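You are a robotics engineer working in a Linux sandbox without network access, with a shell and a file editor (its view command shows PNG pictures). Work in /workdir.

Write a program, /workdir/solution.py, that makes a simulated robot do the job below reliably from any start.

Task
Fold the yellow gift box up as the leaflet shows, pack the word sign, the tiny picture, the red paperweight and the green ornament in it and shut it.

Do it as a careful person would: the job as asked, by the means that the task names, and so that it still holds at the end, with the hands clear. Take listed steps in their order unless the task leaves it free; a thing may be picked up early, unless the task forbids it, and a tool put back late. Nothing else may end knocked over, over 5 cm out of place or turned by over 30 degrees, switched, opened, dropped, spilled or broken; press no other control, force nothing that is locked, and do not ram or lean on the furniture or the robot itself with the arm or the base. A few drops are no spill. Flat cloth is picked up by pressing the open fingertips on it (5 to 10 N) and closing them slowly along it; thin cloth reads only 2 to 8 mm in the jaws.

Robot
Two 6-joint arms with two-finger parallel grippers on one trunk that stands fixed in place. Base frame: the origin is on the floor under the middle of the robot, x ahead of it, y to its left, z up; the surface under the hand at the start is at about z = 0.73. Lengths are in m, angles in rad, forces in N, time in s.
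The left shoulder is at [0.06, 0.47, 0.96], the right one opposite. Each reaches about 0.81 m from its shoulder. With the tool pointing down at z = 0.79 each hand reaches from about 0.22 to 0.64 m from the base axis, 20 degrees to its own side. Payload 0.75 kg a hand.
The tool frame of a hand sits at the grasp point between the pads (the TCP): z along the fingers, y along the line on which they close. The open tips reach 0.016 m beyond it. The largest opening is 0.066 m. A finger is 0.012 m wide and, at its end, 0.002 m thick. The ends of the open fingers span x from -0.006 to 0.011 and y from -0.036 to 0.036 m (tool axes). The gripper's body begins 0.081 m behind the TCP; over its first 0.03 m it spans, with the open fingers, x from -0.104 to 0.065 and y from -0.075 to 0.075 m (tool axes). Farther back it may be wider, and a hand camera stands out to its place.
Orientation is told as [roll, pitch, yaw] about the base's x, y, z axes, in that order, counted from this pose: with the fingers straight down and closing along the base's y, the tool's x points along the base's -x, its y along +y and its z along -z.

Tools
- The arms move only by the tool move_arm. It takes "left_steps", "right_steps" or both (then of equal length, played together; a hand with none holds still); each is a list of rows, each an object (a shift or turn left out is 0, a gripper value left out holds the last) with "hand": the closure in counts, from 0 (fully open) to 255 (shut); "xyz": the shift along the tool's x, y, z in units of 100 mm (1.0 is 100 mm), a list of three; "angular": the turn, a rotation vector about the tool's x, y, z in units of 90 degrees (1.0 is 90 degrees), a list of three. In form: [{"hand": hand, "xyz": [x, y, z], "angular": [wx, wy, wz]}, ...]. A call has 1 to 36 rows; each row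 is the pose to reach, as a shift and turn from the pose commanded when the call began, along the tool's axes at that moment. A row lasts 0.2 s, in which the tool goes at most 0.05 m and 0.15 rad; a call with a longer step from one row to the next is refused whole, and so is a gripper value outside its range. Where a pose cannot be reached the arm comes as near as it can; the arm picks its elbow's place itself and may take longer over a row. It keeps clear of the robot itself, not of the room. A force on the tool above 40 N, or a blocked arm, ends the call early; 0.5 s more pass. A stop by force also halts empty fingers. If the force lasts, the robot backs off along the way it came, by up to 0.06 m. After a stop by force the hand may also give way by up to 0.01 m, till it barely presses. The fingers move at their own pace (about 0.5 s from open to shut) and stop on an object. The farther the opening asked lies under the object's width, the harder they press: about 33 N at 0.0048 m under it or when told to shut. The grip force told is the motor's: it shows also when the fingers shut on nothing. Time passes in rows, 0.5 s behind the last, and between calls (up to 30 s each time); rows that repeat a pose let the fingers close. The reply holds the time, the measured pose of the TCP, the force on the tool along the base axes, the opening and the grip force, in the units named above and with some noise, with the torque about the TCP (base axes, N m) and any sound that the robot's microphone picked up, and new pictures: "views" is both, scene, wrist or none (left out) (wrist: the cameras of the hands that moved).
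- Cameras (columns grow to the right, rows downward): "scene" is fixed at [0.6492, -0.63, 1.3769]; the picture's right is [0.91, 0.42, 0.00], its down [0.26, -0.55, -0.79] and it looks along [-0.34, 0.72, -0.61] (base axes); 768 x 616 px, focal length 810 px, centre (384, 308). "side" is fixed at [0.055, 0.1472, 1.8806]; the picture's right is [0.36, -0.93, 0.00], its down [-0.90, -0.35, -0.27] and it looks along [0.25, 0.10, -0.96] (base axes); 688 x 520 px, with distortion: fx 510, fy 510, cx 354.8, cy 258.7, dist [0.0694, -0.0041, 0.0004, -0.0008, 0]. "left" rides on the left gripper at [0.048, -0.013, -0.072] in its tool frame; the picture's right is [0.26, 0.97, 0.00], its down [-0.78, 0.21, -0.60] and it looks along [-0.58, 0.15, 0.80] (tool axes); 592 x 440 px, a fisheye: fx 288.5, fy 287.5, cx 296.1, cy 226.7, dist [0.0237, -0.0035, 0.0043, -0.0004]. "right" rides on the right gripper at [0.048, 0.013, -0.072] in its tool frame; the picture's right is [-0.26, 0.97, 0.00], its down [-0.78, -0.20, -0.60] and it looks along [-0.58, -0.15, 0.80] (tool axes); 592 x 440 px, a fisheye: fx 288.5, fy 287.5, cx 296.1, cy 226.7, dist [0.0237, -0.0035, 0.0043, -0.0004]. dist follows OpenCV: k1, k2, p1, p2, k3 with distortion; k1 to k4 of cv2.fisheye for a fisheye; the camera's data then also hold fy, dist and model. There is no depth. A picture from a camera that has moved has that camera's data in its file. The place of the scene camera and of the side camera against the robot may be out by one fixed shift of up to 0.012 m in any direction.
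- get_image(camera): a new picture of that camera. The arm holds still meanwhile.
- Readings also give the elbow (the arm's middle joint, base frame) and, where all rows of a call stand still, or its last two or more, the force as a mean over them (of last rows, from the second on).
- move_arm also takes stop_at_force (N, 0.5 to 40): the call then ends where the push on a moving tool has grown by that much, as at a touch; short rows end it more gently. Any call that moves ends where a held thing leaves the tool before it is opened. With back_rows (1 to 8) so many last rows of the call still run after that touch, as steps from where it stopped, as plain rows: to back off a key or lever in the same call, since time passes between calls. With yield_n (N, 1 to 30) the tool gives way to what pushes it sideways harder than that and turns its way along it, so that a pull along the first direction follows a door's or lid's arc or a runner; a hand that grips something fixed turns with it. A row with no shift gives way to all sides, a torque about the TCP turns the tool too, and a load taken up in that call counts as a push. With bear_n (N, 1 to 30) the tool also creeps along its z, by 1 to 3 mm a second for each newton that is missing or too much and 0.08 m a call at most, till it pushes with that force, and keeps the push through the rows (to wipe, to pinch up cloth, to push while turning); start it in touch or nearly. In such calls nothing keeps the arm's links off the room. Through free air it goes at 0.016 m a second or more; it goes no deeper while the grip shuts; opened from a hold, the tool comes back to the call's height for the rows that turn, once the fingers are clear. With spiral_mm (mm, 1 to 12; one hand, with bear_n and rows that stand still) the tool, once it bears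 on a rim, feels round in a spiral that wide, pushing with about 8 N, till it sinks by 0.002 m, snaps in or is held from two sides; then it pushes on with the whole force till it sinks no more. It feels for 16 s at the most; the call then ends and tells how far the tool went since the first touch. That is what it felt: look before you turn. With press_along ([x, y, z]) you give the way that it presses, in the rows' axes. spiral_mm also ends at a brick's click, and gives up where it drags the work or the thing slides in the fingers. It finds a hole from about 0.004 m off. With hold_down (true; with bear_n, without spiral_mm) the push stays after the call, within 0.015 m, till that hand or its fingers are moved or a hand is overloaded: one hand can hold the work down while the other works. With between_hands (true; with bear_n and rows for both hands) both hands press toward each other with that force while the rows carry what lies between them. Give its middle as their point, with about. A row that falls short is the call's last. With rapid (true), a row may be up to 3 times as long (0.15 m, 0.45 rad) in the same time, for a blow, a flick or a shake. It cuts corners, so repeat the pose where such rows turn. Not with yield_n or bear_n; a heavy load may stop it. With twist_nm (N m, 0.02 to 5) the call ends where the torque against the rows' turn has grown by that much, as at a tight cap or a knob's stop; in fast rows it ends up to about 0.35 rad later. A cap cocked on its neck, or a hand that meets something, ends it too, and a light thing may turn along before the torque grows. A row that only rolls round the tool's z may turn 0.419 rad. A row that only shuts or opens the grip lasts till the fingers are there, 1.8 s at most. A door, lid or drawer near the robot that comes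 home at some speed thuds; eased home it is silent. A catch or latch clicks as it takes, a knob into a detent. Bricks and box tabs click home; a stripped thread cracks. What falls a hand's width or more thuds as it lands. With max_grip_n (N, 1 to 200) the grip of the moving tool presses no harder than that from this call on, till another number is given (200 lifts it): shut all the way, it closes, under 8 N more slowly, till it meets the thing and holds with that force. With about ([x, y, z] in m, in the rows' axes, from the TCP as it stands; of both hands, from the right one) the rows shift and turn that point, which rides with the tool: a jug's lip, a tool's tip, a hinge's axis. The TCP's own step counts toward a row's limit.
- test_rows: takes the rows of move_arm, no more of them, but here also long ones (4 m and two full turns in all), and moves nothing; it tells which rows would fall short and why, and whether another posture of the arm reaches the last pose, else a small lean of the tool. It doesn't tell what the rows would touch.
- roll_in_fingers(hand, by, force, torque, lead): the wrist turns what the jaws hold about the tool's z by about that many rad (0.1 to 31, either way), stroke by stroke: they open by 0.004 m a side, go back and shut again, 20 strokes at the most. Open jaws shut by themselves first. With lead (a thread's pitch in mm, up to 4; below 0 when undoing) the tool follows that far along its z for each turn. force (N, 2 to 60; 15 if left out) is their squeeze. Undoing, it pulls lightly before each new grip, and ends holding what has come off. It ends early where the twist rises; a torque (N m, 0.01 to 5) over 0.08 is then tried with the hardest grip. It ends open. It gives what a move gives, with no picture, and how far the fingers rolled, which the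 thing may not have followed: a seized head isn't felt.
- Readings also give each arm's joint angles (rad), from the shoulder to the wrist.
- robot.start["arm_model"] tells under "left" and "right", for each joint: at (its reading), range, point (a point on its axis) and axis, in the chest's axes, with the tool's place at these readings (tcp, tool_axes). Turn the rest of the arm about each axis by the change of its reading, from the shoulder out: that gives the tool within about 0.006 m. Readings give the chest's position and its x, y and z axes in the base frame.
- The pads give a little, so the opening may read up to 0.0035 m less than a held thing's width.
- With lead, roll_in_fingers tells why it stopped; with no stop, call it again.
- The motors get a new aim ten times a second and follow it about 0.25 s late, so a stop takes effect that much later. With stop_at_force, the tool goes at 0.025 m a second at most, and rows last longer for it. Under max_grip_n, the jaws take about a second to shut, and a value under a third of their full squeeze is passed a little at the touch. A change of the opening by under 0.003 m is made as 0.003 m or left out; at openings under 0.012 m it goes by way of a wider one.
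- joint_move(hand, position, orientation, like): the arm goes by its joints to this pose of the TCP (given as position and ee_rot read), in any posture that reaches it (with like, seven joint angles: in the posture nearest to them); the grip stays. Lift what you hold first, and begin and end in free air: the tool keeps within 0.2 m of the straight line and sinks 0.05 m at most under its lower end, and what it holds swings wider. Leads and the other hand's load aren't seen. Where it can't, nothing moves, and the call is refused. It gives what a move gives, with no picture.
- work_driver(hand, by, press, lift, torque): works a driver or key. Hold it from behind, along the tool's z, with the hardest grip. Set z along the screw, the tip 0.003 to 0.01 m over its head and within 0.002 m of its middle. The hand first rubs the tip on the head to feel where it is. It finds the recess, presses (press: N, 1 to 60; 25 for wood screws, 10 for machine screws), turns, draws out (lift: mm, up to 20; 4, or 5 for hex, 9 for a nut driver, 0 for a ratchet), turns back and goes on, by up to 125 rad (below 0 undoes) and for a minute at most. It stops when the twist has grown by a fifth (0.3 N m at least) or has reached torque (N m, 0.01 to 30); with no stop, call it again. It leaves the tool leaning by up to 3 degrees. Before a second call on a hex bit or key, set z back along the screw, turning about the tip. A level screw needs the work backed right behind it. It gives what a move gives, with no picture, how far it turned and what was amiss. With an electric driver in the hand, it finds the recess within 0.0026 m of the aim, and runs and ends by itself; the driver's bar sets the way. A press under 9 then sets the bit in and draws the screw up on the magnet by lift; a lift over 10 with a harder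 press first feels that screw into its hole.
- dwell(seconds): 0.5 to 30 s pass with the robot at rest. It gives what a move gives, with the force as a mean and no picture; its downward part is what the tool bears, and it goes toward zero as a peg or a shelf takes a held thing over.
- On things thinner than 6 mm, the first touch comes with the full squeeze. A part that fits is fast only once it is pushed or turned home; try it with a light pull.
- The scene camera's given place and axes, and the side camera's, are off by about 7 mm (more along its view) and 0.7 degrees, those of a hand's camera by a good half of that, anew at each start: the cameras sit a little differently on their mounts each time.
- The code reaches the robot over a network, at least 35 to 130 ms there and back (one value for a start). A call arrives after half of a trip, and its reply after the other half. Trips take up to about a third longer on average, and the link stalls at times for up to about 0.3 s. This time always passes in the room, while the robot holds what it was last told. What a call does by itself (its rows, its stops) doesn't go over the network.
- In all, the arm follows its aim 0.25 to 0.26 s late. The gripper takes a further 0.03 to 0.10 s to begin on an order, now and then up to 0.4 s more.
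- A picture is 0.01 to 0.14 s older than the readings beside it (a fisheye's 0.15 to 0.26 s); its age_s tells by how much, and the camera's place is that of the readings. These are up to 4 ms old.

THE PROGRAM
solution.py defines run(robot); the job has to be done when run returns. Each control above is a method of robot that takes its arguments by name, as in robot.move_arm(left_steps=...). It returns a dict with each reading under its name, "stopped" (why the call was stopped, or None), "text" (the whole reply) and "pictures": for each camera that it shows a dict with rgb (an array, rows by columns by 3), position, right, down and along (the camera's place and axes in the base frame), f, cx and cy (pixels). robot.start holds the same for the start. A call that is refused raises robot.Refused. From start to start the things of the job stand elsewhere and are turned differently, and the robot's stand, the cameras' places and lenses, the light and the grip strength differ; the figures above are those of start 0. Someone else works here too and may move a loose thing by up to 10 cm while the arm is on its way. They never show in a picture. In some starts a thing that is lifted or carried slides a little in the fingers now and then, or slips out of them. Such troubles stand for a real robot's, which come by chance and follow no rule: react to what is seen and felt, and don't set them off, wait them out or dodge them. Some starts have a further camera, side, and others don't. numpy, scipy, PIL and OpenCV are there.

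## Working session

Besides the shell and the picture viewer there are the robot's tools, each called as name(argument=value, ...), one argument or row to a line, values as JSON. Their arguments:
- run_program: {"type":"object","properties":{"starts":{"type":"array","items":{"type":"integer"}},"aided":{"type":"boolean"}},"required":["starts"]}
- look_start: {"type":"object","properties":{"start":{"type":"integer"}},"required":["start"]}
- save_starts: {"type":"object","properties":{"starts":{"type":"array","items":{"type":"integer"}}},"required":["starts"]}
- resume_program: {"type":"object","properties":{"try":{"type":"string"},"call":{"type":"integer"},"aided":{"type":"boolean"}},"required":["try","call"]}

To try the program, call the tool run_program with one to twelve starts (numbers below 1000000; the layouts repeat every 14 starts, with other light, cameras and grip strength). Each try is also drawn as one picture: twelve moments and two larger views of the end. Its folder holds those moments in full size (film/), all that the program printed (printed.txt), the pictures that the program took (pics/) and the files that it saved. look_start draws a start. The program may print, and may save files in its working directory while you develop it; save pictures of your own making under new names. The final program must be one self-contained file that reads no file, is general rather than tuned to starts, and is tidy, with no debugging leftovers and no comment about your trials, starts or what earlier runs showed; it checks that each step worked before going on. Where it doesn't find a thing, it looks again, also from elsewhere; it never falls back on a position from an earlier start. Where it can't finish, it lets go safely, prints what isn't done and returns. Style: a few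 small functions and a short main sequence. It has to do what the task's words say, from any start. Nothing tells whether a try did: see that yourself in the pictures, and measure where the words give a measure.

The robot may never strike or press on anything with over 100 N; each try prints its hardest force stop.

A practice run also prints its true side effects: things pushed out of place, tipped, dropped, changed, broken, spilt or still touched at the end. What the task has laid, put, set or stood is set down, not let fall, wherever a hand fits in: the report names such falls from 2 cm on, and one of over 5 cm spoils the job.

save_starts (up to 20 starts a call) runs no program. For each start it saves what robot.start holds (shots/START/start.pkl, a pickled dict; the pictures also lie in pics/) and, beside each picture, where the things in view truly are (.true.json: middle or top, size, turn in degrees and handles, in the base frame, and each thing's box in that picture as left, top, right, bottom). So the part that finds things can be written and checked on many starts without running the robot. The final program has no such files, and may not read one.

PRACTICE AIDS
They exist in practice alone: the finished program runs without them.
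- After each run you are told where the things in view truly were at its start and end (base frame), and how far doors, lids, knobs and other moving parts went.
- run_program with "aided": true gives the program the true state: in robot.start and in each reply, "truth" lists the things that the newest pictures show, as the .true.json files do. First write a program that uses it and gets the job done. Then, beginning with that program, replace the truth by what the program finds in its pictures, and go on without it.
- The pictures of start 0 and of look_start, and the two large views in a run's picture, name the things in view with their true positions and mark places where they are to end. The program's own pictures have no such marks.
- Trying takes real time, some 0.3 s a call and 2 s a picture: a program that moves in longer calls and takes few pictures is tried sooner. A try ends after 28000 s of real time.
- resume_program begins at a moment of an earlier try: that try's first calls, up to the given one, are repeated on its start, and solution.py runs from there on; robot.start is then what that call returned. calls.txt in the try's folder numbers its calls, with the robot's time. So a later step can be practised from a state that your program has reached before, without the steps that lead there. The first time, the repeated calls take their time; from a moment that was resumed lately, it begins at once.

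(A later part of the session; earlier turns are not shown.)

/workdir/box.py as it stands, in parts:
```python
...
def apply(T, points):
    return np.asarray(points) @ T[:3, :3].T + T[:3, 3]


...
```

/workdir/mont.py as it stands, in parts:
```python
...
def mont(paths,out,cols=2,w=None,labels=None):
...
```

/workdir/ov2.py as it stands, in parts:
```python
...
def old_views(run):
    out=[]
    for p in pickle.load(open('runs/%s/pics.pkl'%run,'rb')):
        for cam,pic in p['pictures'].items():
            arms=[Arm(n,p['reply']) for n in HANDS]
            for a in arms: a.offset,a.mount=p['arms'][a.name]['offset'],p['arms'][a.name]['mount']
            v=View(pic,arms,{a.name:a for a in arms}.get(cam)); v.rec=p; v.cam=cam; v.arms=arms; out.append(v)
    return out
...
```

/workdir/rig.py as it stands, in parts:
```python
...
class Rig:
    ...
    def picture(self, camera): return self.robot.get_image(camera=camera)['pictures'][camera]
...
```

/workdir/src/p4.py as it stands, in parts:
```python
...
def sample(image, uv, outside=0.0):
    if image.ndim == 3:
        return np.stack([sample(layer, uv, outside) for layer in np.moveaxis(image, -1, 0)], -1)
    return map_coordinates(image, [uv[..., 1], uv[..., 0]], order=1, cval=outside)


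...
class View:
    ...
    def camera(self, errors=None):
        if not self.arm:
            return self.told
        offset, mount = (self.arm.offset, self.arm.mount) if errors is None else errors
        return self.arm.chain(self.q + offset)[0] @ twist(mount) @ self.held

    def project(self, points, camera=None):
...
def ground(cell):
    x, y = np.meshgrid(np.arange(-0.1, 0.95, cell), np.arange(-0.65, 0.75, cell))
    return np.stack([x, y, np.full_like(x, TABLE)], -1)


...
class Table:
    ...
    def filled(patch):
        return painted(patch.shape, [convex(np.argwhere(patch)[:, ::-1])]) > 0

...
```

```bash
cd /workdir && cat pack.py item.py dev.py dry.py; cat t6.py ov2.py calls.py; cat solution.py
```

```text
from ops import *
from item import *
BOARD = 9
ITEMS = {'red paperweight': ((36, 36, 24), (45, -26)), 'green ornament': ((46, 46, 22), (36, 28)), 'tiny picture': ((52, 52, 19), (-22, 24)), 'word sign': ((84, 26, 22), (-21, -31))}
def solid(name, place, floor):
    l, w, h = ITEMS[name][0]; return place.point(block((-l / 2, l / 2), (-w / 2, w / 2), (floor, floor + h), 5))
def grip_pose(place, floor, spin, pitch, roll, opening):
    R = rz(np.radians(spin)) @ rx(np.radians(roll)) @ ry(np.radians(pitch)) @ DOWN
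    return place.tool((0, 0, floor + 3 + opening / 2 * abs(sin(roll)) + 6 * abs(sin(pitch))), R, TIP - Z * 5 * (pitch != 0)) if 0 else place.tool((0, 0, floor + 8 + max(0, opening / 2 * abs(sin(roll)) - 2)), R, TIP - Z * 5)
def room_for(arm, T, opening, tree):
    P, room = sweep(arm, [T, pose(Z * 0.07) @ T], opening)
    return room if room < 0 else min(room, 20, 3 * distance(tree, P))
def plan_pack(g, box, name, place, others, packed):
    (l, w, h), slot = ITEMS[name]; arm = g.right; best = (0,); spins = range(0, 360, 180 if l > w else 45 if 'ornament' in name else 90)
    goal = Frame(*box.point((*slot, 0))[:2], box.yaw); there = cKDTree(np.vstack([walls(box).data] + packed)); here = cKDTree(np.vstack([[0, 0, 0]] + others))
    for pitch in (0, 10, -10, 20, -20, 30, -30):
        picks = [(room_for(arm, T, min(66, w + 24), here) - abs(roll) / 2, T, spin, roll) for spin in spins for roll in (0, 8, -8, 16, -16, 23, -23, 30, -30) for T in [grip_pose(place, BOARD, spin, pitch, roll, w + 20)]]
        puts = [(room_for(arm, T, w + 7, there) - abs(roll) / 2, T, spin, roll) for spin in spins for roll in (0, 6, -6, 12, -12) for T in [grip_pose(goal, CARD, spin, pitch, roll, w + 7)]]
        a, b = (max(c, key=lambda c: c[0]) for c in (picks, puts)); score = min(a[0], b[0]) + (a[0] + b[0]) / 10 - abs(pitch) / 8
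        if score > best[0]: best = (score, a[1], b[1], (pitch, a[0], a[2:], b[0], b[2:]))
    print('  plan', name, best[0], best[-1]); return best[1], best[2], goal
def true_item(g, name):
    t = g.truth[name]; return Frame(t['centre'][0] + 0.004, t['centre'][1] + 0.006, np.radians(t['yaw'] + 1.5))
def pack(g, box, names=ITEMS):
    arm = g.right; packed = []; todo = list(names)
    while todo:
        name = todo.pop(0); place = t0 = true_item(g, name); w = ITEMS[name][0][1]
        if g.robot:
            score, place = find_item(look(g, arm, place.point((0, 0, 20)), height=0.15, tilt=20), name, (place.x, place.y), BOARD, 30)
            print('  found %.2f' % score, round((place.x - t0.x) * 1e3), round((place.y - t0.y) * 1e3), round(np.degrees(place.yaw - t0.yaw)))
        A, B, goal = plan_pack(g, box, name, place, [solid(n, true_item(g, n), BOARD) for n in todo], packed)
        descend(g, arm, A, counts(min(66, w + 24))); g.go(arm, A, step=3); g.go(arm, A, grip=255, rest=3, free=False); print('  grip %.1f' % arm.opening)
        g.go(arm, pose(Z * 0.09) @ A, views='wrist', rest=3)
        if g.robot and arm.opening < 8: todo.insert(0, name); continue
        g.fly(arm, pose(Z * 0.085) @ B, views='wrist'); g.go(arm, pose(Z * 0.02) @ B); g.go(arm, pose(Z * 0.001) @ B, step=5); held = arm.opening
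        g.go(arm, B, grip=counts(w + 9), rest=2, free=False); rise(g, arm, 80, views='wrist'); packed.append(solid(name, goal, CARD))
        t = g.truth[name]; print('  ', held, (apply(inv(box.T), np.add(t['centre'], (.004, .006, 0))) * 1000).round(), t['yaw'], t['tilt'], g.info())
    park(g, arm)

def swing_lid2(g, box):
    arm, (R, _), other, T, _ = plan_swing(g, box)
    park(g, arm); clamp(g, other, T); bear(g, other, [T] * 3, [-Z * f for f in (4, 8, 12)], TIP)
    box = locate(g, box, ['back', 'lid'], (0, 120, 30), height=.22)
    under, swing, down = ([box.tool(p, R, toe(R)) for p in part] for part in shut_path(box))
    descend(g, arm, under[0], 255); g.go(arm, *under, step=6, free=False); g.go(arm, *swing[:8], free=False, rest=0)
    g.go(arm, *swing[8:], step=8, free=False); g.wait(10); print(g.see(), g.info())
    g.go(other, T, step=3, free=False); g.go(other, T, grip=counts(20), rest=3, free=False); print(g.see(), g.info()); g.go(other, T @ pose(-Z * 0.02), pose(box.way(X * 0.06 + Z * 0.03)) @ T @ pose(-Z * 0.04)); print(g.see(), g.info())
    g.go(arm, *down, step=8, free=False); print(g.see(), g.info()); box.angles.update(back=89, lid=62); return box

class Strut:
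    """A fingertip that keeps its place along one direction by pushing as hard as that takes."""
    def __init__(self, arm, point, way, most=14): self.arm, self.point, self.way, self.most, self.force = arm, np.array(point), way, most, 0.0
    def orders(self, T, extra=0, rows=3):
        self.T = T; return self.arm.orders([T] * rows, [self.way * self.force + extra] * rows, self.point)
    def learn(self):
        _, P, A = chain(self.arm.name, self.arm.q); p = self.point / 1000; lever = np.cross(A, apply(self.arm.pose, p) - P) @ self.way
        self.lag = (apply(self.T, p) - apply(self.arm.pose, p)) @ self.way
        self.force = np.clip(self.force + 0.8 * self.lag / (lever ** 2 / STIFFNESS).sum(), 0, self.most)
def tuck_in(g, box):
    arm, (at, x, _), other, R, _ = plan_tuck(g, box); tip = (0, -33 * np.sign(at(0, 0)[:3, 1] @ box.way(Y)), 16)
    def tell_(t=''): g.see(arm.name); g.see(); print(t, g.angles(), g.info(), box.place(arm, tip).round(), box.place(other, toe(R)).round())
    g.fly(arm, at(-84, 140), grip=0, rest=2)
    if g.robot: box = track(box, [snap(g, arm)], ['lid']); assert box.share>.6; print('seen',box.x,box.y,np.degrees(box.yaw),box.angles['lid'],box.share,g.info(),g.angles())
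    arm, (at, x, _), other, R, _ = plan_tuck(g, box)
    g.go(arm, at(-84, 95)); g.go(arm, at(-84, 66), step=5, free=False); rise(g, other)
    back = lambda y: box.tool((x, y, 28), R, toe(R)); descend(g, other, back(92), 255); g.go(other, back(92), back(75), step=5, free=False); tell_('backed'); g.mark('backed')
    push, stay = Strut(arm, tip, box.way(Y)), Strut(other, toe(R), box.way(-Y))
    def both(y, z, press):
        g.play({arm: push.orders(at(y, z), -Z * press), other: stay.orders(back(72))}); push.learn(); stay.learn()
        print('  (%d %d) F %.1f %.1f lag %.1f %.1f z %.1f' % (y, z, push.force, stay.force, push.lag * 1000, stay.lag * 1000, box.place(arm, tip)[2]))
    for y in (-79, -74, -70, -67, -64, -61, -58, -56, -56): both(y, np.interp(y, (-84, -56), (62, 54)), 2)
    tell_('pushed')
    for z in (51, 48, 46, 46): both(-57, z, 4)
    tell_('in')
    for y, z, t in ((-61, 46, 0.5), (-66, 47, 0.3), (-72, 48, 0), (-78, 49, 0)):
        push.force *= t; stay.force *= t; both(y, z, 4)
    tell_('let go'); bear(g, arm, [at(-78, z) for z in (46, 43, 40, 37, 35, 35)], [-Z * f for f in (4, 5, 6, 8, 10, 12)], TIP); g.wait(5); tell_('pressed')
    g.go(other, back(92), step=8, free=False); rise(g, other); park(g, other); rise(g, arm); tell_('off'); g.wait(30); tell_('later')
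def on_tuck(lid, tuck, r=16): return apply(folded({'back': 90, 'lid': lid, 'tuck': tuck})['tuck'], (0, 241 + r, 0))[1:]
def tuck_in(g, box):
    arm, (_, x, (_, _, cant)), other, R, _ = plan_tuck(g, box); tip = (0, -33 * np.sign(lean(Y, 0, X)[1, 1]), 16)
    at = lambda y, z, tilt: box.tool((x, y, z + 2), lean(Y, tilt, X) @ ry(np.radians(cant)), tip)
    def tell_(t=''): g.see(arm.name); g.see(); print(t, g.angles(), g.info(), box.place(arm, tip).round(), box.place(other, toe(R)).round())
    g.fly(arm, at(-84, 140, 6), grip=0, rest=2)
    if g.robot: box = track(box, [snap(g, arm)], ['lid']); assert box.share>.6
    g.go(arm, at(-78, 95, 2)); g.go(arm, at(-78, 70, 2), step=5, free=False); rise(g, other)
    back = lambda y: box.tool((x, y, 28), R, toe(R)); descend(g, other, back(92), 255); g.go(other, back(92), back(73), step=5, free=False); tell_('backed'); g.mark('backed')
    push, stay = Strut(arm, tip, box.way(Y)), Strut(other, toe(R), box.way(-Y))
    def both(y, z, tilt, press):
        g.play({arm: push.orders(at(y, z, tilt), -Z * press), other: stay.orders(back(73))}); push.learn(); stay.learn()
        print('  (%d %d) F %.1f %.1f lag %.1f %.1f z %.1f' % (y, z, push.force, stay.force, push.lag * 1000, stay.lag * 1000, box.place(arm, tip)[2] - 2))
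    both(-71, 68, 2, 1)
    for t, tilt in ((70, 2), (77, 2), (84, 3), (90, 4), (96, 6), (101, 8), (101, 10)): both(*on_tuck(72, t), tilt, 1)
    tell_('pushed')
    for l in (74, 76, 78, 80, 81): both(*on_tuck(l, 101), 10 - (l - 72) / 3, 2)
    tell_('in')
    y, z = on_tuck(81, 101)
    for d, tilt, t in ((0, 3, 1), (3, 3, 0.5), (6, 2, 0), (8, 0, 0)):
        push.force *= t; stay.force *= t; both(y - d, z, tilt, 3)
    tell_('let go'); rear = (0, -tip[1], 16); down = [box.tool((x, y + 58, h), lean(Y, tilt, X) @ ry(np.radians(cant)), rear) for h, tilt in ((48, -3), (46, -6), (44, -8), (43, -8), (43, -8))]
    bear(g, arm, down, [-Z * f for f in (4, 6, 8, 10, 12)], rear); g.wait(5); tell_('pressed')
    g.go(other, back(92), step=8, free=False); rise(g, other); park(g, other); rise(g, arm); tell_('off'); g.wait(30); tell_('later')
def straddle(box, x, cant, rise, opening, tilt):
    """The tool's pose with its rear fingertip on the lid, which is that many degrees from shut; and its front fingertip."""
    R = lean(Y, tilt, X) @ ry(np.radians(cant)); rear = np.array([0, opening / 2 * np.sign(R[1, 1]), 16])
    return box.tool((x, 70.6 - 94 * cos(rise), 43.5 + 94 * sin(rise)), R, rear), rear * (1, -1, 1)
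def tuck_in(g, box):
    arm, (_, x, (_, _, cant)), other, R, _ = plan_tuck(g, box); at = lambda *a: straddle(box, x, cant, *a)
    def tell_(t=''): g.see(arm.name); g.see(); print(t, g.angles(), g.info(), box.place(arm, at(0, arm.opening, 0)[1]).round(), box.place(other, toe(R)).round())
    top = at(19, 66, 7)[0]; g.fly(arm, pose(Z * 0.075) @ top, grip=0, rest=2)
    if g.robot: box = track(box, [snap(g, arm)], ['lid']); assert box.share>.6
    top = at(19, 66, 7)[0]; g.go(arm, pose(Z * 0.03) @ top); g.go(arm, top, step=5, free=False); rise(g, other)
    back = lambda y: box.tool((x, y, 28), R, toe(R)); descend(g, other, back(92), 255); g.go(other, back(92), back(77), step=5, free=False); tell_('backed'); g.mark('backed')
    push, stay = Strut(arm, TIP, box.way(Y)), Strut(other, toe(R), box.way(-Y))
    def both(e, opening, tilt, press):
        T, tip = at(e, opening, tilt); arm.grip = counts(opening)
        g.play({arm: push.orders(T, -Z * press), other: stay.orders(back(77))}); push.learn(); stay.learn()
        print('  (%d %d) %.1f F %.1f %.1f lag %.1f %.1f' % (e, opening, arm.opening, push.force, stay.force, push.lag * 1000, stay.lag * 1000), box.place(arm, tip)[1:].round(1))
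    for o in (58, 53, 48, 44, 41, 38, 38): both(19, o, 7, 1)
    tell_('pushed')
    for e in (16, 13, 11, 9, 9): both(e, 38, 26 - e, 2)
    tell_('in')
    for o, t in ((42, 0.6), (47, 0.3), (54, 0), (62, 0)):
        push.force *= t; stay.force *= t; both(9, o, np.degrees(np.arcsin(11 / o)), 4)
    tell_('let go'); rear = at(0, 62, 0)[1] * (1, -1, 1)
    bear(g, arm, [at(e, 62, 10)[0] for e in (7, 5, 3, 1, 0, 0, 0)], [-Z * f for f in (4, 5, 6, 8, 10, 12, 12)], rear); g.wait(15); tell_('pressed')
    g.go(other, back(92), step=8, free=False); rise(g, other); park(g, other); rise(g, arm); tell_('off'); g.wait(30); tell_('later')
from track import *
COLOURS = dict(red=(0.77, -0.09, -0.98), green=(-0.44, -0.37, -0.39), blue=(-0.18, 0.26, -0.59), white=(0.05, -0.08, -0.15), brown=(0.21, -0.15, -0.97), black=(-0.1, -0.13, -0.88), tan=(0.22, -0.33, -0.44), shade=(0.22, -0.31, -0.81))
def lump(colour, x, y, foot, top, low, high, corners=4):
    """A part of an item: its colour and its corners (mm), from its half sizes at the foot and at the top."""
    a = np.arange(0.5, corners) * 360 / corners; ring = np.c_[cos(a), sin(a)] / cos(180 / corners)
    return colour, np.vstack([np.c_[ring * size + (x, y), np.full(corners, z)] for size, z in ((foot, low), (top, high))])
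SHAPES_ = {
    'green ornament': [lump('green', 0, 0, 23, 23, 0, 12, 24), lump('black', 0, 0, 9, 6.5, 12, 22)],
    'tiny picture': [lump('tan', 0, 0, 26, 26, 0, 19), lump('shade', 0, 0, 21, 21, 18, 19)] + [lump('white' if x == y else 'blue', x, y, 8, 6.5, 10, 16) for x in (-9.5, 9.5) for y in (-9.5, 9.5)],
    'red paperweight': [lump('red', 0, 0, 18, 13.5, 0, 24)],
    'word sign': [lump('brown', 0, 0, (42, 13), (42, 13), 0, 12)] + [lump('white', x, 0, 9, 6.5, 12, 22) for x in (-28.5, -9.5, 9.5, 28.5)]}
def tones(view):
    """The picture as redness, blueness and brightness, with the table's wood as the standard."""
    r, g, b = np.moveaxis(np.log(gaussian_filter(view.pic['rgb'].astype(np.float32), (0.6, 0.6, 0)) + 12), -1, 0); T = np.stack([r - g, b - g, g], -1)
    wood = (view.kind < 0) & (r > b) & (np.abs(r - g - 0.1) < 0.2); wood &= g >= np.percentile(np.r_[0, g[wood]], 50)
    return T - np.median(np.vstack([T[wood], (0.14, -0.2, 5.3)]), 0) + (0.14, -0.2, 0)
def match(view, name, near, floor, reach, cell, yaws):
    """The place within reach (mm) of near where the item's parts best explain the view, and how well (0 to 1)."""
    C = view.camera(); frame = Frame(near[0], near[1], 0); eye = apply(inv(frame.T), C[:3, 3]) * 1000; level = floor + 15
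    half = int(64 / cell); n = half + int(reach / cell); y, x = np.mgrid[-n:n + 1, -n:n + 1] * cell
    uv = project(view.pic, C, frame.point(np.stack([x, y, np.full(x.shape, level)], -1))); T = tones(view)
    shown = (sample(view.open, uv) > 0.5).astype(np.float32); image = np.stack([sample(T[..., i], uv) for i in range(3)], -1) * shown[..., None]
    image = np.dstack([image, (image ** 2) @ (1, 1, 0.25), shown]).astype(np.float32); best = (0, frame)
    for yaw in yaws:
        colours = list(dict.fromkeys(c for c, _ in SHAPES_[name])); labels = np.zeros((2 * half + 1,) * 2, np.uint8)
        for colour, P in SHAPES_[name]:
            P = P @ rz(yaw).T + Z * floor; Q = eye + (P - eye) * (level - eye[2]) / (P[:, 2:] - eye[2])
            cv2.fillConvexPoly(labels, cv2.convexHull(((Q[:, :2] / cell + half) * 16).round().astype(np.int32)), 2 + colours.index(colour), shift=4)
        labels[(cv2.distanceTransform(np.uint8(labels == 0), cv2.DIST_L2, 3) * cell <= 6) & (labels == 0)] = 1
        sums = np.array([cv2.filter2D(image, -1, np.float32(labels == k))[half:-half, half:-half] for k in range(1, 2 + len(colours))])
        count = sums[..., 4] + 1; means = sums[..., :3] / count[..., None]; whole = sums.sum(0); size = count.sum(0)
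        flat = (whole[..., :3] ** 2) @ (1, 1, 0.25) / size
        explained = (((means ** 2) @ (1, 1, 0.25) * count).sum(0) - flat) / (whole[..., 3] - flat + 0.02 * size)
        off = (((means[1:] - np.array([COLOURS[c] for c in colours])[:, None, None]) / (0.45, 0.45, 1.2)) ** 2).sum(-1).mean(0)
        score = explained * np.exp(-off / 2) * np.minimum(1, size / np.count_nonzero(labels) / 0.8); i = np.unravel_index(score.argmax(), score.shape)
        if score[i] > best[0]: best = (score[i], Frame(*frame.point((x[half:, half:][i], y[half:, half:][i], 0))[:2], yaw)); match.means=dict(zip(colours,means[1:,i[0],i[1]].round(2).tolist()))
    return best
def find_item(view, name, near, floor, reach):
    span = 90 if name == 'red paperweight' else 15 if name == 'green ornament' else 180
    _, place = match(view, name, near, floor, reach, 2, np.radians(np.arange(0, span, 15)))
    for cell, step in ((1, 4), (0.5, 1.5)): score, place = match(view, name, (place.x, place.y), floor, 8 * cell, cell, place.yaw + np.radians(step) * np.arange(-2, 3))
    return score, place
import pickle, copy, traceback
from rig import *
from scipy.spatial import cKDTree
from see import *
def _box(x,y,z,d=8):
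    g=np.stack(np.meshgrid(*[np.linspace(a,b,max(2,int((b-a)/d)+1)) for a,b in (x,y,z)]),-1).reshape(-1,3); return g
BODY=np.vstack([_box((-22,18),(-77,77),(-100,-75)),_box((-40,22),(-32,32),(-215,-100),12),_box((-120,-40),(-23,23),(-140,-96),11),_box((18,65),(-22,22),(-95,-70),11)])
def cloud(name,q,opening):
    T,P,A=chain(name,q); F=[]
    for z in np.arange(16,-76,-6):
        t=min(1,(16-z)/64); F+=[(x*(6+21*t),s*(opening/2+y),z) for x in(-1,0,1) for s in(-1,1) for y in(4*t,2+26*t)]
    return apply(T,np.vstack([F,BODY])/1e3),np.linspace(P[2],P[3],20)
def clear(a,b):
    (A,fa),(B,fb)=a,b; t=cKDTree(A)
    return 1e3*min(t.query(B)[0].min(),t.query(fb)[0].min()-.035,cKDTree(B).query(fa)[0].min()-.035,cKDTree(fa).query(fb)[0].min()-.07)
class Dev(Rig):
    def __init__(s,robot,run=None):
        super().__init__(robot); s.log=[]; s.truth={}; s.pics=[]; s.mem={}
        if run:
            L=pickle.load(open('/workdir/runs/%s/log.pkl'%run,'rb')); t=robot.start['time']
            k=max(i for i in range(len(L)) if abs(L[i]['time']-t)<=min(abs(l['time']-t) for l in L)+1e-6); s.log=L[:k+1]; print('restored',k,L[k]['time'],t,L[k].get('tag'))
            for a in s.arms: a.__dict__.update(L[k]['arms'][a.name])
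            s.truth=L[k]['truth']; s.mem=L[k]['mem']; s.est=s.mem['box']
        else: s.note(robot.start)
    def note(s,r,tag=None):
        s.mem['box']=getattr(s,'est',None)
        for t in r.get('truth',[]): s.truth[t['name'].replace('yellow gift box ','')]=t
        s.log.append(dict(time=r.get('time',s.reply['time']),arms={a.name:dict(a.__dict__) for a in s.arms},truth=dict(s.truth),mem=copy.deepcopy(s.mem),tag=tag))
        if r.get('pictures'): s.pics.append(dict(s.log[-1],pictures=r['pictures'],reply={k:v for k,v in s.reply.items() if k not in('pictures','text','truth')},now=r.get('truth')))
    def mark(s,tag): s.mem['box']=getattr(s,'est',None); s.log.append(dict(s.log[-1],arms={a.name:dict(a.__dict__) for a in s.arms},mem=copy.deepcopy(s.mem),tag=tag)); print('== %s at %.1f s'%(tag,s.log[-1]['time']))
    def take(s,r):
        super().take(r); s.note(r)
        extra=[l for l in r['text'].split('\n') if not l.strip().startswith(('left_','right_','time','chest','left joints','right joints','stops so far','hardest press'))]
        if extra: print('   >> %.0fs'%r['time'],' | '.join(extra)[:260])
        return r
    def play(s,orders,**kw):
        N=max(map(len,orders.values())); m=1e9
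        for i in list(range(0,N,3))+[N-1]:
            m=min(m,clear(*[cloud(a.name,(orders[a][min(i,len(orders[a])-1)]-a.load-a.sag if a in orders else a.q)+a.offset,a.opening) for a in s.arms]))
        if m<12: print('   !! hands within %.0f mm at %.0fs'%(m,s.reply['time']))
        for a,Q in orders.items():
            Q=np.array(Q)
            if np.abs(Q[:,4]).min()<.15 or (Q<LIMIT[:,0]).any() or (Q>LIMIT[:,1]).any(): print('   !! joints',a.name,Q.min(0),Q.max(0))
        return s.send(orders,**kw)
    def send(s,orders,**kw): return Rig.play(s,orders,**kw)
    def picture(s,camera):
        r=s.robot.get_image(camera=camera); s.note(r); return r['pictures'][camera]
    def see(s,cam='scene'): s.picture(cam); return s.angles()
    def angles(s): return ' '.join('%s=%.0f'%(''.join(w[0] for w in k.split()).upper() if k!='lid' else 'LID',t['now']) for k,t in sorted(s.truth.items()) if abs(t.get('now',0))>.5 and not any(w in k for w in getattr(s,'hide',())))
    def box(s):
        t=s.truth['yellow gift box']; return Box(*t['centre'][:2],np.radians(t['yaw']))
    def info(s):
        t=s.truth['yellow gift box']; return '%s %s tilt %s'%(t['centre'],t['yaw'],t['tilt'])
    def save(s): pickle.dump(s.log,open('log.pkl','wb')); pickle.dump(s.pics,open('pics.pkl','wb'))
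def drive(robot,main,run=None):
    g=Dev(robot,run)
    try: main(g)
    except Exception as e: print('FAILED',repr(e),[(f.name,f.lineno) for f in traceback.extract_tb(e.__traceback__)])
    finally: g.save()

class Dry(Dev):
    """Follows the orders perfectly, to check plans offline."""
    def __init__(s,run,tag):
        L=pickle.load(open('/workdir/runs/%s/log.pkl'%run,'rb')); l=[l for l in L if l['tag']==tag][0]
        st=pickle.load(open('/workdir/shots/1/start.pkl','rb')); s.left,s.right=s.arms=[Arm(n,st) for n in SIDE]; s.robot=None; s.reply=dict(time=0)
        for a in s.arms: a.__dict__.update(l['arms'][a.name])
        s.truth=l['truth']; s.mem=l['mem']; s.est=s.mem['box']; s.log=[l]
    def send(s,orders,**kw):
        for a in orders: a.q=a.goal; a.opening=66*(1-a.grip/255)
        s.reply['time']+=1
    def picture(s,c): pass
    def wait(s,t): pass
import sys,re; from dev import *; import solution
run=re.search(r"main,'(\w+)'",open('solution.py').read()).group(1)
solution.main(Dry(run,sys.argv[1]))
from ov2 import *; import time
ims=[]; out={}
for n in (0,2,3,4,5,6,7,8,9,10,11,13):
    V=[v for v in old_views('068_start%d'%n) if v.arm][:12]; last=V[-1].rec['arms']; arms=V[-1].arms; A={a.name:a for a in arms}
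    old={a.name:a.offset.copy() for a in arms}
    for v in V: v.arm=A[v.arm.name]
    st=pickle.load(open('shots/%d/start.pkl'%n,'rb')); t0=time.time()
    b=search(Box(.35,.1,0,{}),[View(p,[Arm(k,st) for k in HANDS]) for k,p in st['pictures'].items()],range(-180,180,4)); t1=time.time()
    b0=V[-1].rec['truth']['yellow gift box']; b2,share=calibrate(b,V,arms,(20,10,5,2)); t2=time.time()
    T=Table(V,b2); t3=time.time()
    print(n,'%.0f %.0f %.0f | %.0f %.0f %.1f'%((b.x-b0['centre'][0])*1e3,(b.y-b0['centre'][1])*1e3,b.yaw-b0['yaw'],(b2.x-b0['centre'][0])*1e3,(b2.y-b0['centre'][1])*1e3,b2.yaw-b0['yaw']),round(share,2),'cert %.2f'%certainty(b2,V),len(T.board),'room %.0f'%T.room_for(b2),'t %.1f %.1f %.1f'%(t1-t0,t2-t1,t3-t2))
    out[n]=(b2,T)
    v=V[0]; im=np.full(T.grid.shape,255,np.uint8); px=lambda P:np.int32((np.asarray(P)[:,:2]-(-.1,-.65))/.005+.5)
    cv2.polylines(im,[px(T.outline)],True,(0,128,0))
    for P,c in [(np.vstack(T.tall+[np.zeros((1,3))]),(0,0,255)),(T.low[0],(128,128,128)),(T.low[1],(60,60,60)),(b2.edges()[0],(0,180,220))]:
        q=px(P); im[q[:,1],q[:,0]]=c
    ims.append(im.transpose(1,0,2)[::-1,::-1].copy())
mont.mont(ims,'pics/m.png',4,400); pickle.dump(out,open('tables.pkl','wb'))
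from box import *
import pickle, mont
np.set_printoptions(precision=3,suppress=True,linewidth=200)
ST=pickle.load(open('/workdir/shots/1/start.pkl','rb'))
def old_views(run):
    out=[]
    for p in pickle.load(open('runs/%s/pics.pkl'%run,'rb')):
        for cam,pic in p['pictures'].items():
            arms=[Arm(n,p['reply']) for n in HANDS]
            for a in arms: a.offset,a.mount=p['arms'][a.name]['offset'],p['arms'][a.name]['mount']
            v=View(pic,arms,{a.name:a for a in arms}.get(cam)); v.rec=p; v.cam=cam; v.arms=arms; out.append(v)
    return out
def dots(v,box):
    im=v.picture['rgb'][:,:,::-1].copy(); im[v.clear<.5]//=2
    for p in v.edges(box)[1]: cv2.circle(im,tuple((p*8).round().astype(int).tolist()),8,(255,0,0),-1,cv2.LINE_AA,3)
    return im
import sys,pickle,re
run=sys.argv[1]; L=pickle.load(open('runs/%s/log.pkl'%run,'rb')); C=[l for l in open('runs/%s/calls.txt'%run)]
for l in L:
    if l['tag']:
        m=[c.strip()[:70] for c in C if re.search(r'\b%.1f\b'%l['time'],c) or re.search(r'\b%.1f\b'%(l['time']+.1),c)]
        print(l['tag'],round(l['time'],1),m)
import sys; sys.path.insert(0,'/workdir')
from dev import *; from pack import *
def run(robot): drive(robot,main,'069_start1')
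def main(g):
    g.hide=['front','top','inner','ear','side']; box=g.est
    tuck_in(g,box)
```

View /workdir/pics/m.png

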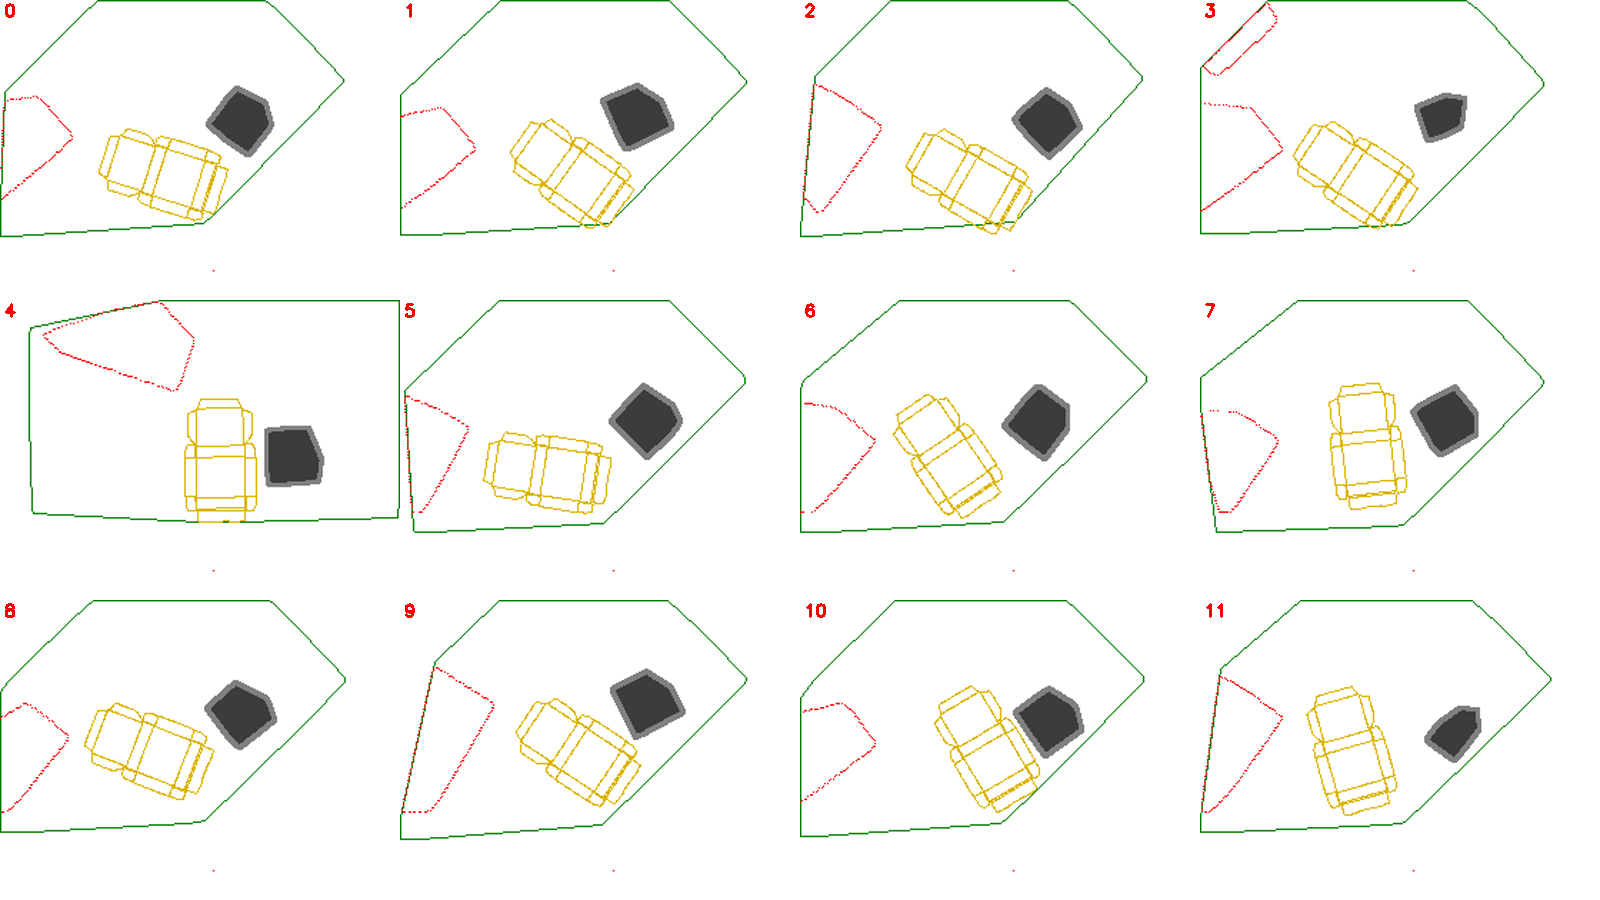

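```bash
cd /workdir && sed -n 183,229p ops.py
```

```text
    """The tool's poses while the leading finger rolls the inner wall over and down and the other one backs the front wall."""
    poses = []
    for y, z, opening, _, _ in ROLL:
        R = lean(Y, tilt + np.interp(opening, (10, 40), (0, 12)), X * flip); poses.append(box.tool((x, y, z), R, (0, opening / 2 * np.sign(R[1, 1]), 16)))
    return poses
def plan_front(g, box):
    for s in (-1, 1):
        options = []
        for x, flip, last, swing in itertools.product((45, 30), (1, -1), (0, 4, 8), (0, -20, 20)):
            R = lean(rz(np.radians(swing)) @ Y, 45); push = [box.tool((x * s, -70.6 - d, z), R, toe(R)) for d, z in STAND]; roll = roll_path(box, x * s, flip, last)
            options.append((last / 1.5 + abs(swing) / 10 + (45 - x) / 5, (push, toe(R), roll, (x * s, flip, last, swing)), push[::3] + [blend(push[-1], roll[0], 0.5)] + roll[::4], 60))
        try: return plan(g, box, options, lambda arm: pinches(arm, box, [(('side', s), (104 * s, y)) for y in (20, 40)], [np.eye(4), tilted(box, 230, 6)]))
        except Trouble: pass
    raise Trouble('no')
def work(g, arm, poses, forces, point, other, T, press=14, grips=None, **options):
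    """Moves one hand against the forces while the other presses the box down and holds against them."""
    orders = {arm: arm.orders(poses, forces, point), other: other.orders([T] * len(poses), [-F * (1, 1, 0) - Z * press for F in forces])}
    g.play({a: Q + Q[-1:] for a, Q in orders.items()}, grips=grips, **options)
    if grips: arm.grip = grips[-1]
def fold_front(g, box):
    arm, (push, point, roll, _), other, T, _ = plan_front(g, box); park(g, arm); clamp(g, other, T)
    g.go(other, tilted(box, 230, 6) @ T, step=5, free=False)
    descend(g, arm, push[0], 255, -push[0][:3, 2]); g.go(arm, push[0], push[1], step=5, free=False, views='both'); print(g.angles(),g.info(),box.place(other),box.place(arm))
    g.go(other, T, step=5, free=False); bear(g, other, [T] * 3, [-Z * f for f in (5, 10, 14)], TIP)
    work(g, arm, push[2:], [box.way(Y * f) for f in np.linspace(0, 6.5, len(push) - 2)], point, other, T); g.wait(20); g.see(arm.name); print(g.angles(),g.info(),box.place(arm),box.place(other))
    work(g, arm, push[-2:5:-1] + [pose(box.way(-Y * d)) @ push[-1] for d in (0.055, 0.075)], [box.way(Y * f) for f in (6, 4, 2, 1, 0, 0, 0)], point, other, T)
    g.go(arm, roll[0], grip=counts(60), views='wrist'); print(g.angles(),g.info())
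    for k in range(1,len(roll),2):
        rows=ROLL[k:k+2]; work(g, arm, roll[k:k+2], [box.way(Y * r[3] - Z * r[4]) for r in rows], TIP, other, T, grips=[counts(r[2]) if r[2]>12 else 255 for r in rows], views='wrist')
        print('  %.0f'%arm.opening,g.angles(),(box.place(arm)-apply(inv(box.T)@roll[k:k+2][-1],TIP/1000)*1000).round(0),box.place(other).round(0))
    g.wait(3); g.see(arm.name); print('  %.1f'%arm.opening,g.angles()); g.go(arm, roll[-1], grip=counts(30), free=False, rest=2); rise(g, arm, 60, views='wrist'); print('->',g.angles(),g.info()); park(g, arm); unclamp(g, other); park(g, other)
def carry(g, arm, box, goal, name, spots):
    """Moves the box by a standing wall, pinched at one of the spots."""
    along = np.cross(Z, PANELS[name][2]); best = (0,)
    for (rank, p), more, flip, cant in itertools.product(enumerate(spots), (0, 10), (1, -1), (0, -20, 20, -35, 35)):
        M = folded({name: max(90, box.angles[name]) + more})[name]
        R = aim(-M[:3, :3] @ PANELS[name][2], along * flip) @ ry(np.radians(cant)); A, B = (b.tool(apply(M, (*p, CARD / 2)), R) for b in (box, goal))
        room = min(20, sweep(arm, [blend(A, B, t) for t in np.linspace(0, 1, 7)], 40)[1]) - abs(cant) / 10 - rank - more / 3
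        if room > best[0]: best = (room, A, B)
    if len(best) == 1: raise Trouble('the box cannot be moved there')
    _, A, B = best; descend(g, arm, A, 110); g.go(arm, A, step=3); g.go(arm, A, grip=255, rest=3, free=False)
    g.go(arm, pose(Z * 0.002) @ A, pose(Z * 0.002) @ B, B, step=10, free=False); g.go(arm, B, grip=110, rest=2, free=False); rise(g, arm, 60)
    return Box(goal.x, goal.y, goal.yaw, box.angles)

def front_holds(box, moves): return lambda arm: pinches(arm, box, [('front', (x, -92)) for x in (30, 0, 55)], moves)
def plan_lid(g, box):
    options = []
```

```bash
cd /workdir && cat > t7.py <<'E'
from ov2 import *
ims=[]
for n in (4,13,8):
    V=[v for v in old_views('068_start%d'%n) if v.arm][:12]; arms=V[-1].arms; A={a.name:a for a in arms}
    for v in V: v.arm=A[v.arm.name]
    grid=ground(0.005); layers=[]
    for view in V:
        uv, rays = view.project(grid), apply(inv(view.camera()), grid)
        shown = (sample(view.clear, uv) > 0.5) & (rays[..., 2] > 0.42 * norm(rays, axis=-1))
        layers.append(np.ma.array(sample(view.tones, uv), mask=np.dstack([~shown] * 3)))
    red, blue, light = np.moveaxis(np.ma.median(np.ma.stack(layers), 0).filled(-9), -1, 0)
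    f=lambda a:cv2.applyColorMap(np.uint8(np.clip(a,0,1)*255).T[::-1,::-1].copy(),cv2.COLORMAP_JET)
    ims+=[f((blue+.4)/.6),f((light+1.8)/2),V[7].picture['rgb'][:,:,::-1].copy()]
mont.mont(ims,'pics/m.png',3,500)
E
python3 t7.py
```

```text
(no output)
```

View /workdir/pics/m.png

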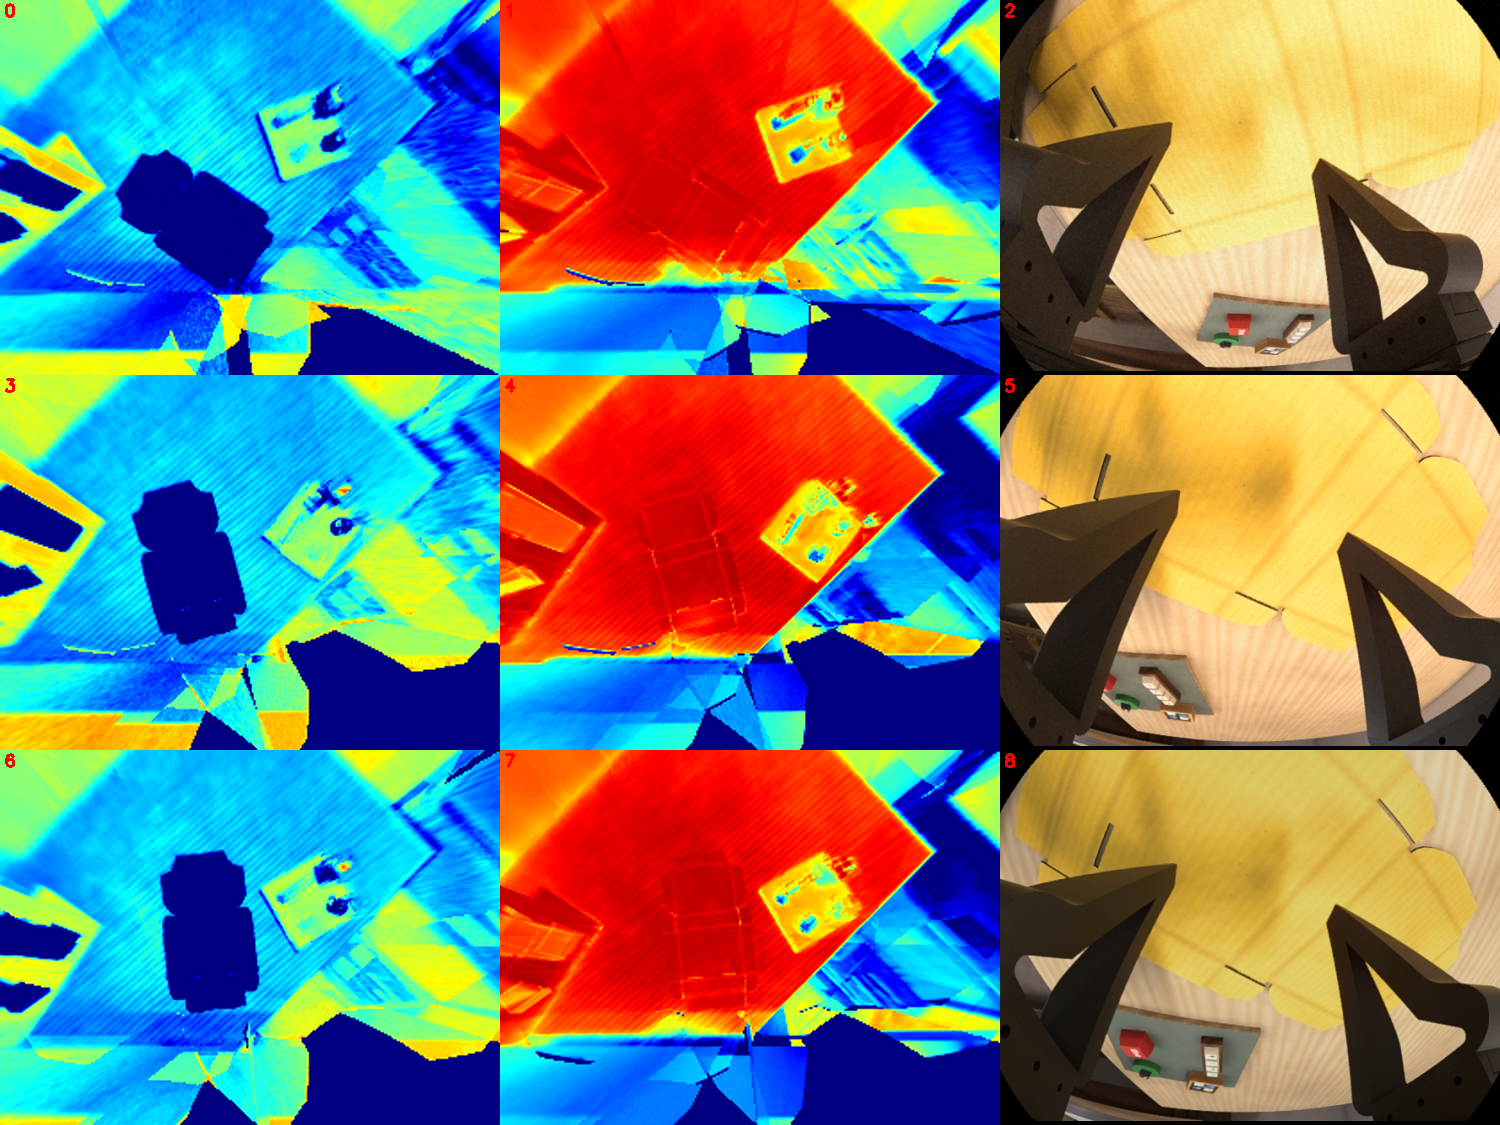

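```bash
cd /workdir && sed -n '/def fly/,/^    def [a-z]/p' rig.py | head -30; for r in 035 043 044 047 050 051 056 059; do echo "--- $r"; sed -n '3,$p' runs/${r}_start1/solution.py | cut -c1-260; done
```

```text
    def fly(self, arm, T, **options):
        if arm.unsure:
            C = arm.command; arm.unsure = False
            self.take(self.robot.joint_move(hand=arm.name, position=C[:3, 3].tolist(), orientation=Rotation.from_matrix(C[:3, :3] @ DOWN).as_euler('xyz').tolist(), like=np.insert(arm.q, 2, 0).tolist()))
        a, b = arm.q + arm.offset, ik(arm.name, T)
        n = int(max(np.abs(b - a).max() / 0.09, gap(arm.pose, T)[0] / 0.035)) + 1
        return self.go(arm, *[fk(arm.name, a + (b - a) * (i + 1) / n) for i in range(n)], step=45, **options)
    def push(self, arm, force, point=TIP):
--- 035
def run(robot): drive(robot,main,'032_start1')
def main(g):
    box=g.est
    s=1; raise_flap(g,box,('side',s),[(10,30),(20,40)],[(0,-10),(-25*s,-10),(0,-20),(-25*s,-20)],side_path)
    box.angles['side',s]=80; box=locate(g,box,[('side',s)]); g.mark('sides')
--- 043
def run(robot): drive(robot,main,'032_start1')
def main(g):
    box=g.est
    s=1; raise_flap(g,box,('side',s),[(10,30),(20,40)],[(0,-10),(-25*s,-10),(0,-20),(-25*s,-20)],side_path)
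    box.angles['side',s]=80; box=locate(g,box,[('side',s)]); g.mark('sides')
--- 044
def run(robot): drive(robot,main,'043_start1')
def main(g):
    box=g.est; box.angles.update({('side',1):93,('front ear',1):-41,('back ear',1):-41}); spots=[(-105,0),(-105,30),(-105,-30)]
    box=carry(g,g.left,box,Frame(.37,.115,np.radians(-25)),('side',-1),spots); box=locate(g,box)
    for name in (('front ear',1),('back ear',1),('back ear',-1),('front ear',-1)):
        if name==('front ear',-1): box=carry(g,g.left,box,Frame(.39,.15,np.radians(-8)),('side',-1),spots); box=locate(g,box)
        fold_ear(g,box,name); box.angles[name]=80; box=locate(g,box,[name])
    box=carry(g,g.left,box,Frame(.37,.115,np.radians(-25)),('side',-1),spots); box=locate(g,box); g.est=box; g.mark('ears'); g.hide=['back ear']
    fold_front(g,box)
    box.angles.update(front=90,top=90,inner=90); box=locate(g,box); g.mark('front')
--- 047
def run(robot): drive(robot,main,'044_start1')
def main(g):
    box=g.est; g.hide=['ear','side']; arm, (push, point, roll, (x,flip,_,_)), other, T, _ = plan_front(g, box)
    S=pose((-.015,-.035,0)); T=S@T; A=arm.pose; O=other.pose
    g.play({a:a.orders([blend(B,S@B,t) for t in np.linspace(0,1,8)]) for a,B in ((arm,A),(other,O))}); box=Box(box.x-.015,box.y-.035,box.yaw,box.angles)
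    P=lambda z,t,y=-63: box.tool((x,y,z),lean(Y,t,X*flip))
    def st(t): g.see(arm.name); print(t,'%.1f'%arm.opening,g.angles(),box.place(arm).round(0),g.info())
    work(g,arm,[P(16,0,-60)]*3,[Z*0]*3,TIP,other,T,grips=[counts(36)]); st('open')
    work(g,arm,[P(z,0,-58) for z in (13,10,8,8)],[-Z*4]*4,TIP,other,T,grips=[counts(36)]); st('deep')
    work(g,arm,[P(8,0,y) for y in (-59,-61,-62,-62)],[Z*0]*4,TIP,other,T,grips=[255]); st('shut')
    for t in (12,-2,12,-2,12,0):
        work(g,arm,[P(8,t,-65)]*3,[Z*0]*3,TIP,other,T,grips=[255]); st('tilt %d'%t)
    work(g,arm,[P(9,0,-67)]*3,[Z*0]*3,TIP,other,T,grips=[counts(36)]); st('open'); rise(g,arm,60); st('off')
--- 050
def run(robot): drive(robot,main,'048_start1')
def main(g):
    g.hide=['front','top','inner']; box=g.est
    for s in (-1,1):
        iron(g,box,('back ear',s),[(0,-20),(-35*s,-20),(0,-40),(30,-40)],2.5)
    g.mark('ears2')
    box=locate(g,box); park(g,g.left)
    box=shift(g,box,Frame(.328,.135,np.radians(-18)),[('front',(0,-92)),('front',(30,-92))]); box=locate(g,box); park(g,g.left); g.mark('moved')
    raise_lid(g,box); g.see(); tell(g,box); box=locate(g,box); park(g,g.left); g.mark('lid')
    for s in (-1,1): turn_flap(g,box,('wing',s),155,(35,45,25))
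    g.see(); g.mark('wings')
--- 051
def run(robot): drive(robot,main,'050_start1')
def main(g):
    g.hide=['front','top','inner']; box=g.est
    for s in (-1,):
        iron(g,box,('back ear',s),[(0,-20),(-35*s,-20),(0,-40),(30,-40)],2.5)
    box=locate(g,box); park(g,g.left); g.mark('ears3')
    raise_lid(g,box); g.see(); tell(g,box); box=locate(g,box); park(g,g.left); g.mark('lid')
    for s in (-1,1): turn_flap(g,box,('wing',s),155,(35,45,25))
    g.see(); g.mark('wings')
--- 056
def run(robot): drive(robot,main,'054_start1')
def main(g):
    g.hide=['front','top','inner','ear']; box=g.est; g.right.grip=0
    for name,most in ((('wing',-1),157),(('wing',1),157),('tuck',172)):
        box=mash(g,box,name,most); box.angles[name]=.6*most; box.angles.update(back=10,lid=0)
    park(g,g.left); unclamp(g,g.right); park(g,g.right); g.mark('mashed')
    box=shift(g,box,Box(.31,.09,np.radians(-38)),[('front',(x,-92)) for x in (0,30)]); g.est=box; g.mark('station')
    shut(g,box)
--- 059
def run(robot): drive(robot,main,'058_start1')
def main(g):
    g.hide=['front','top','inner','ear','side']; box=g.est
    box=swing_lid(g,box); g.est=box; g.mark('swung'); tuck_in(g,box)
```

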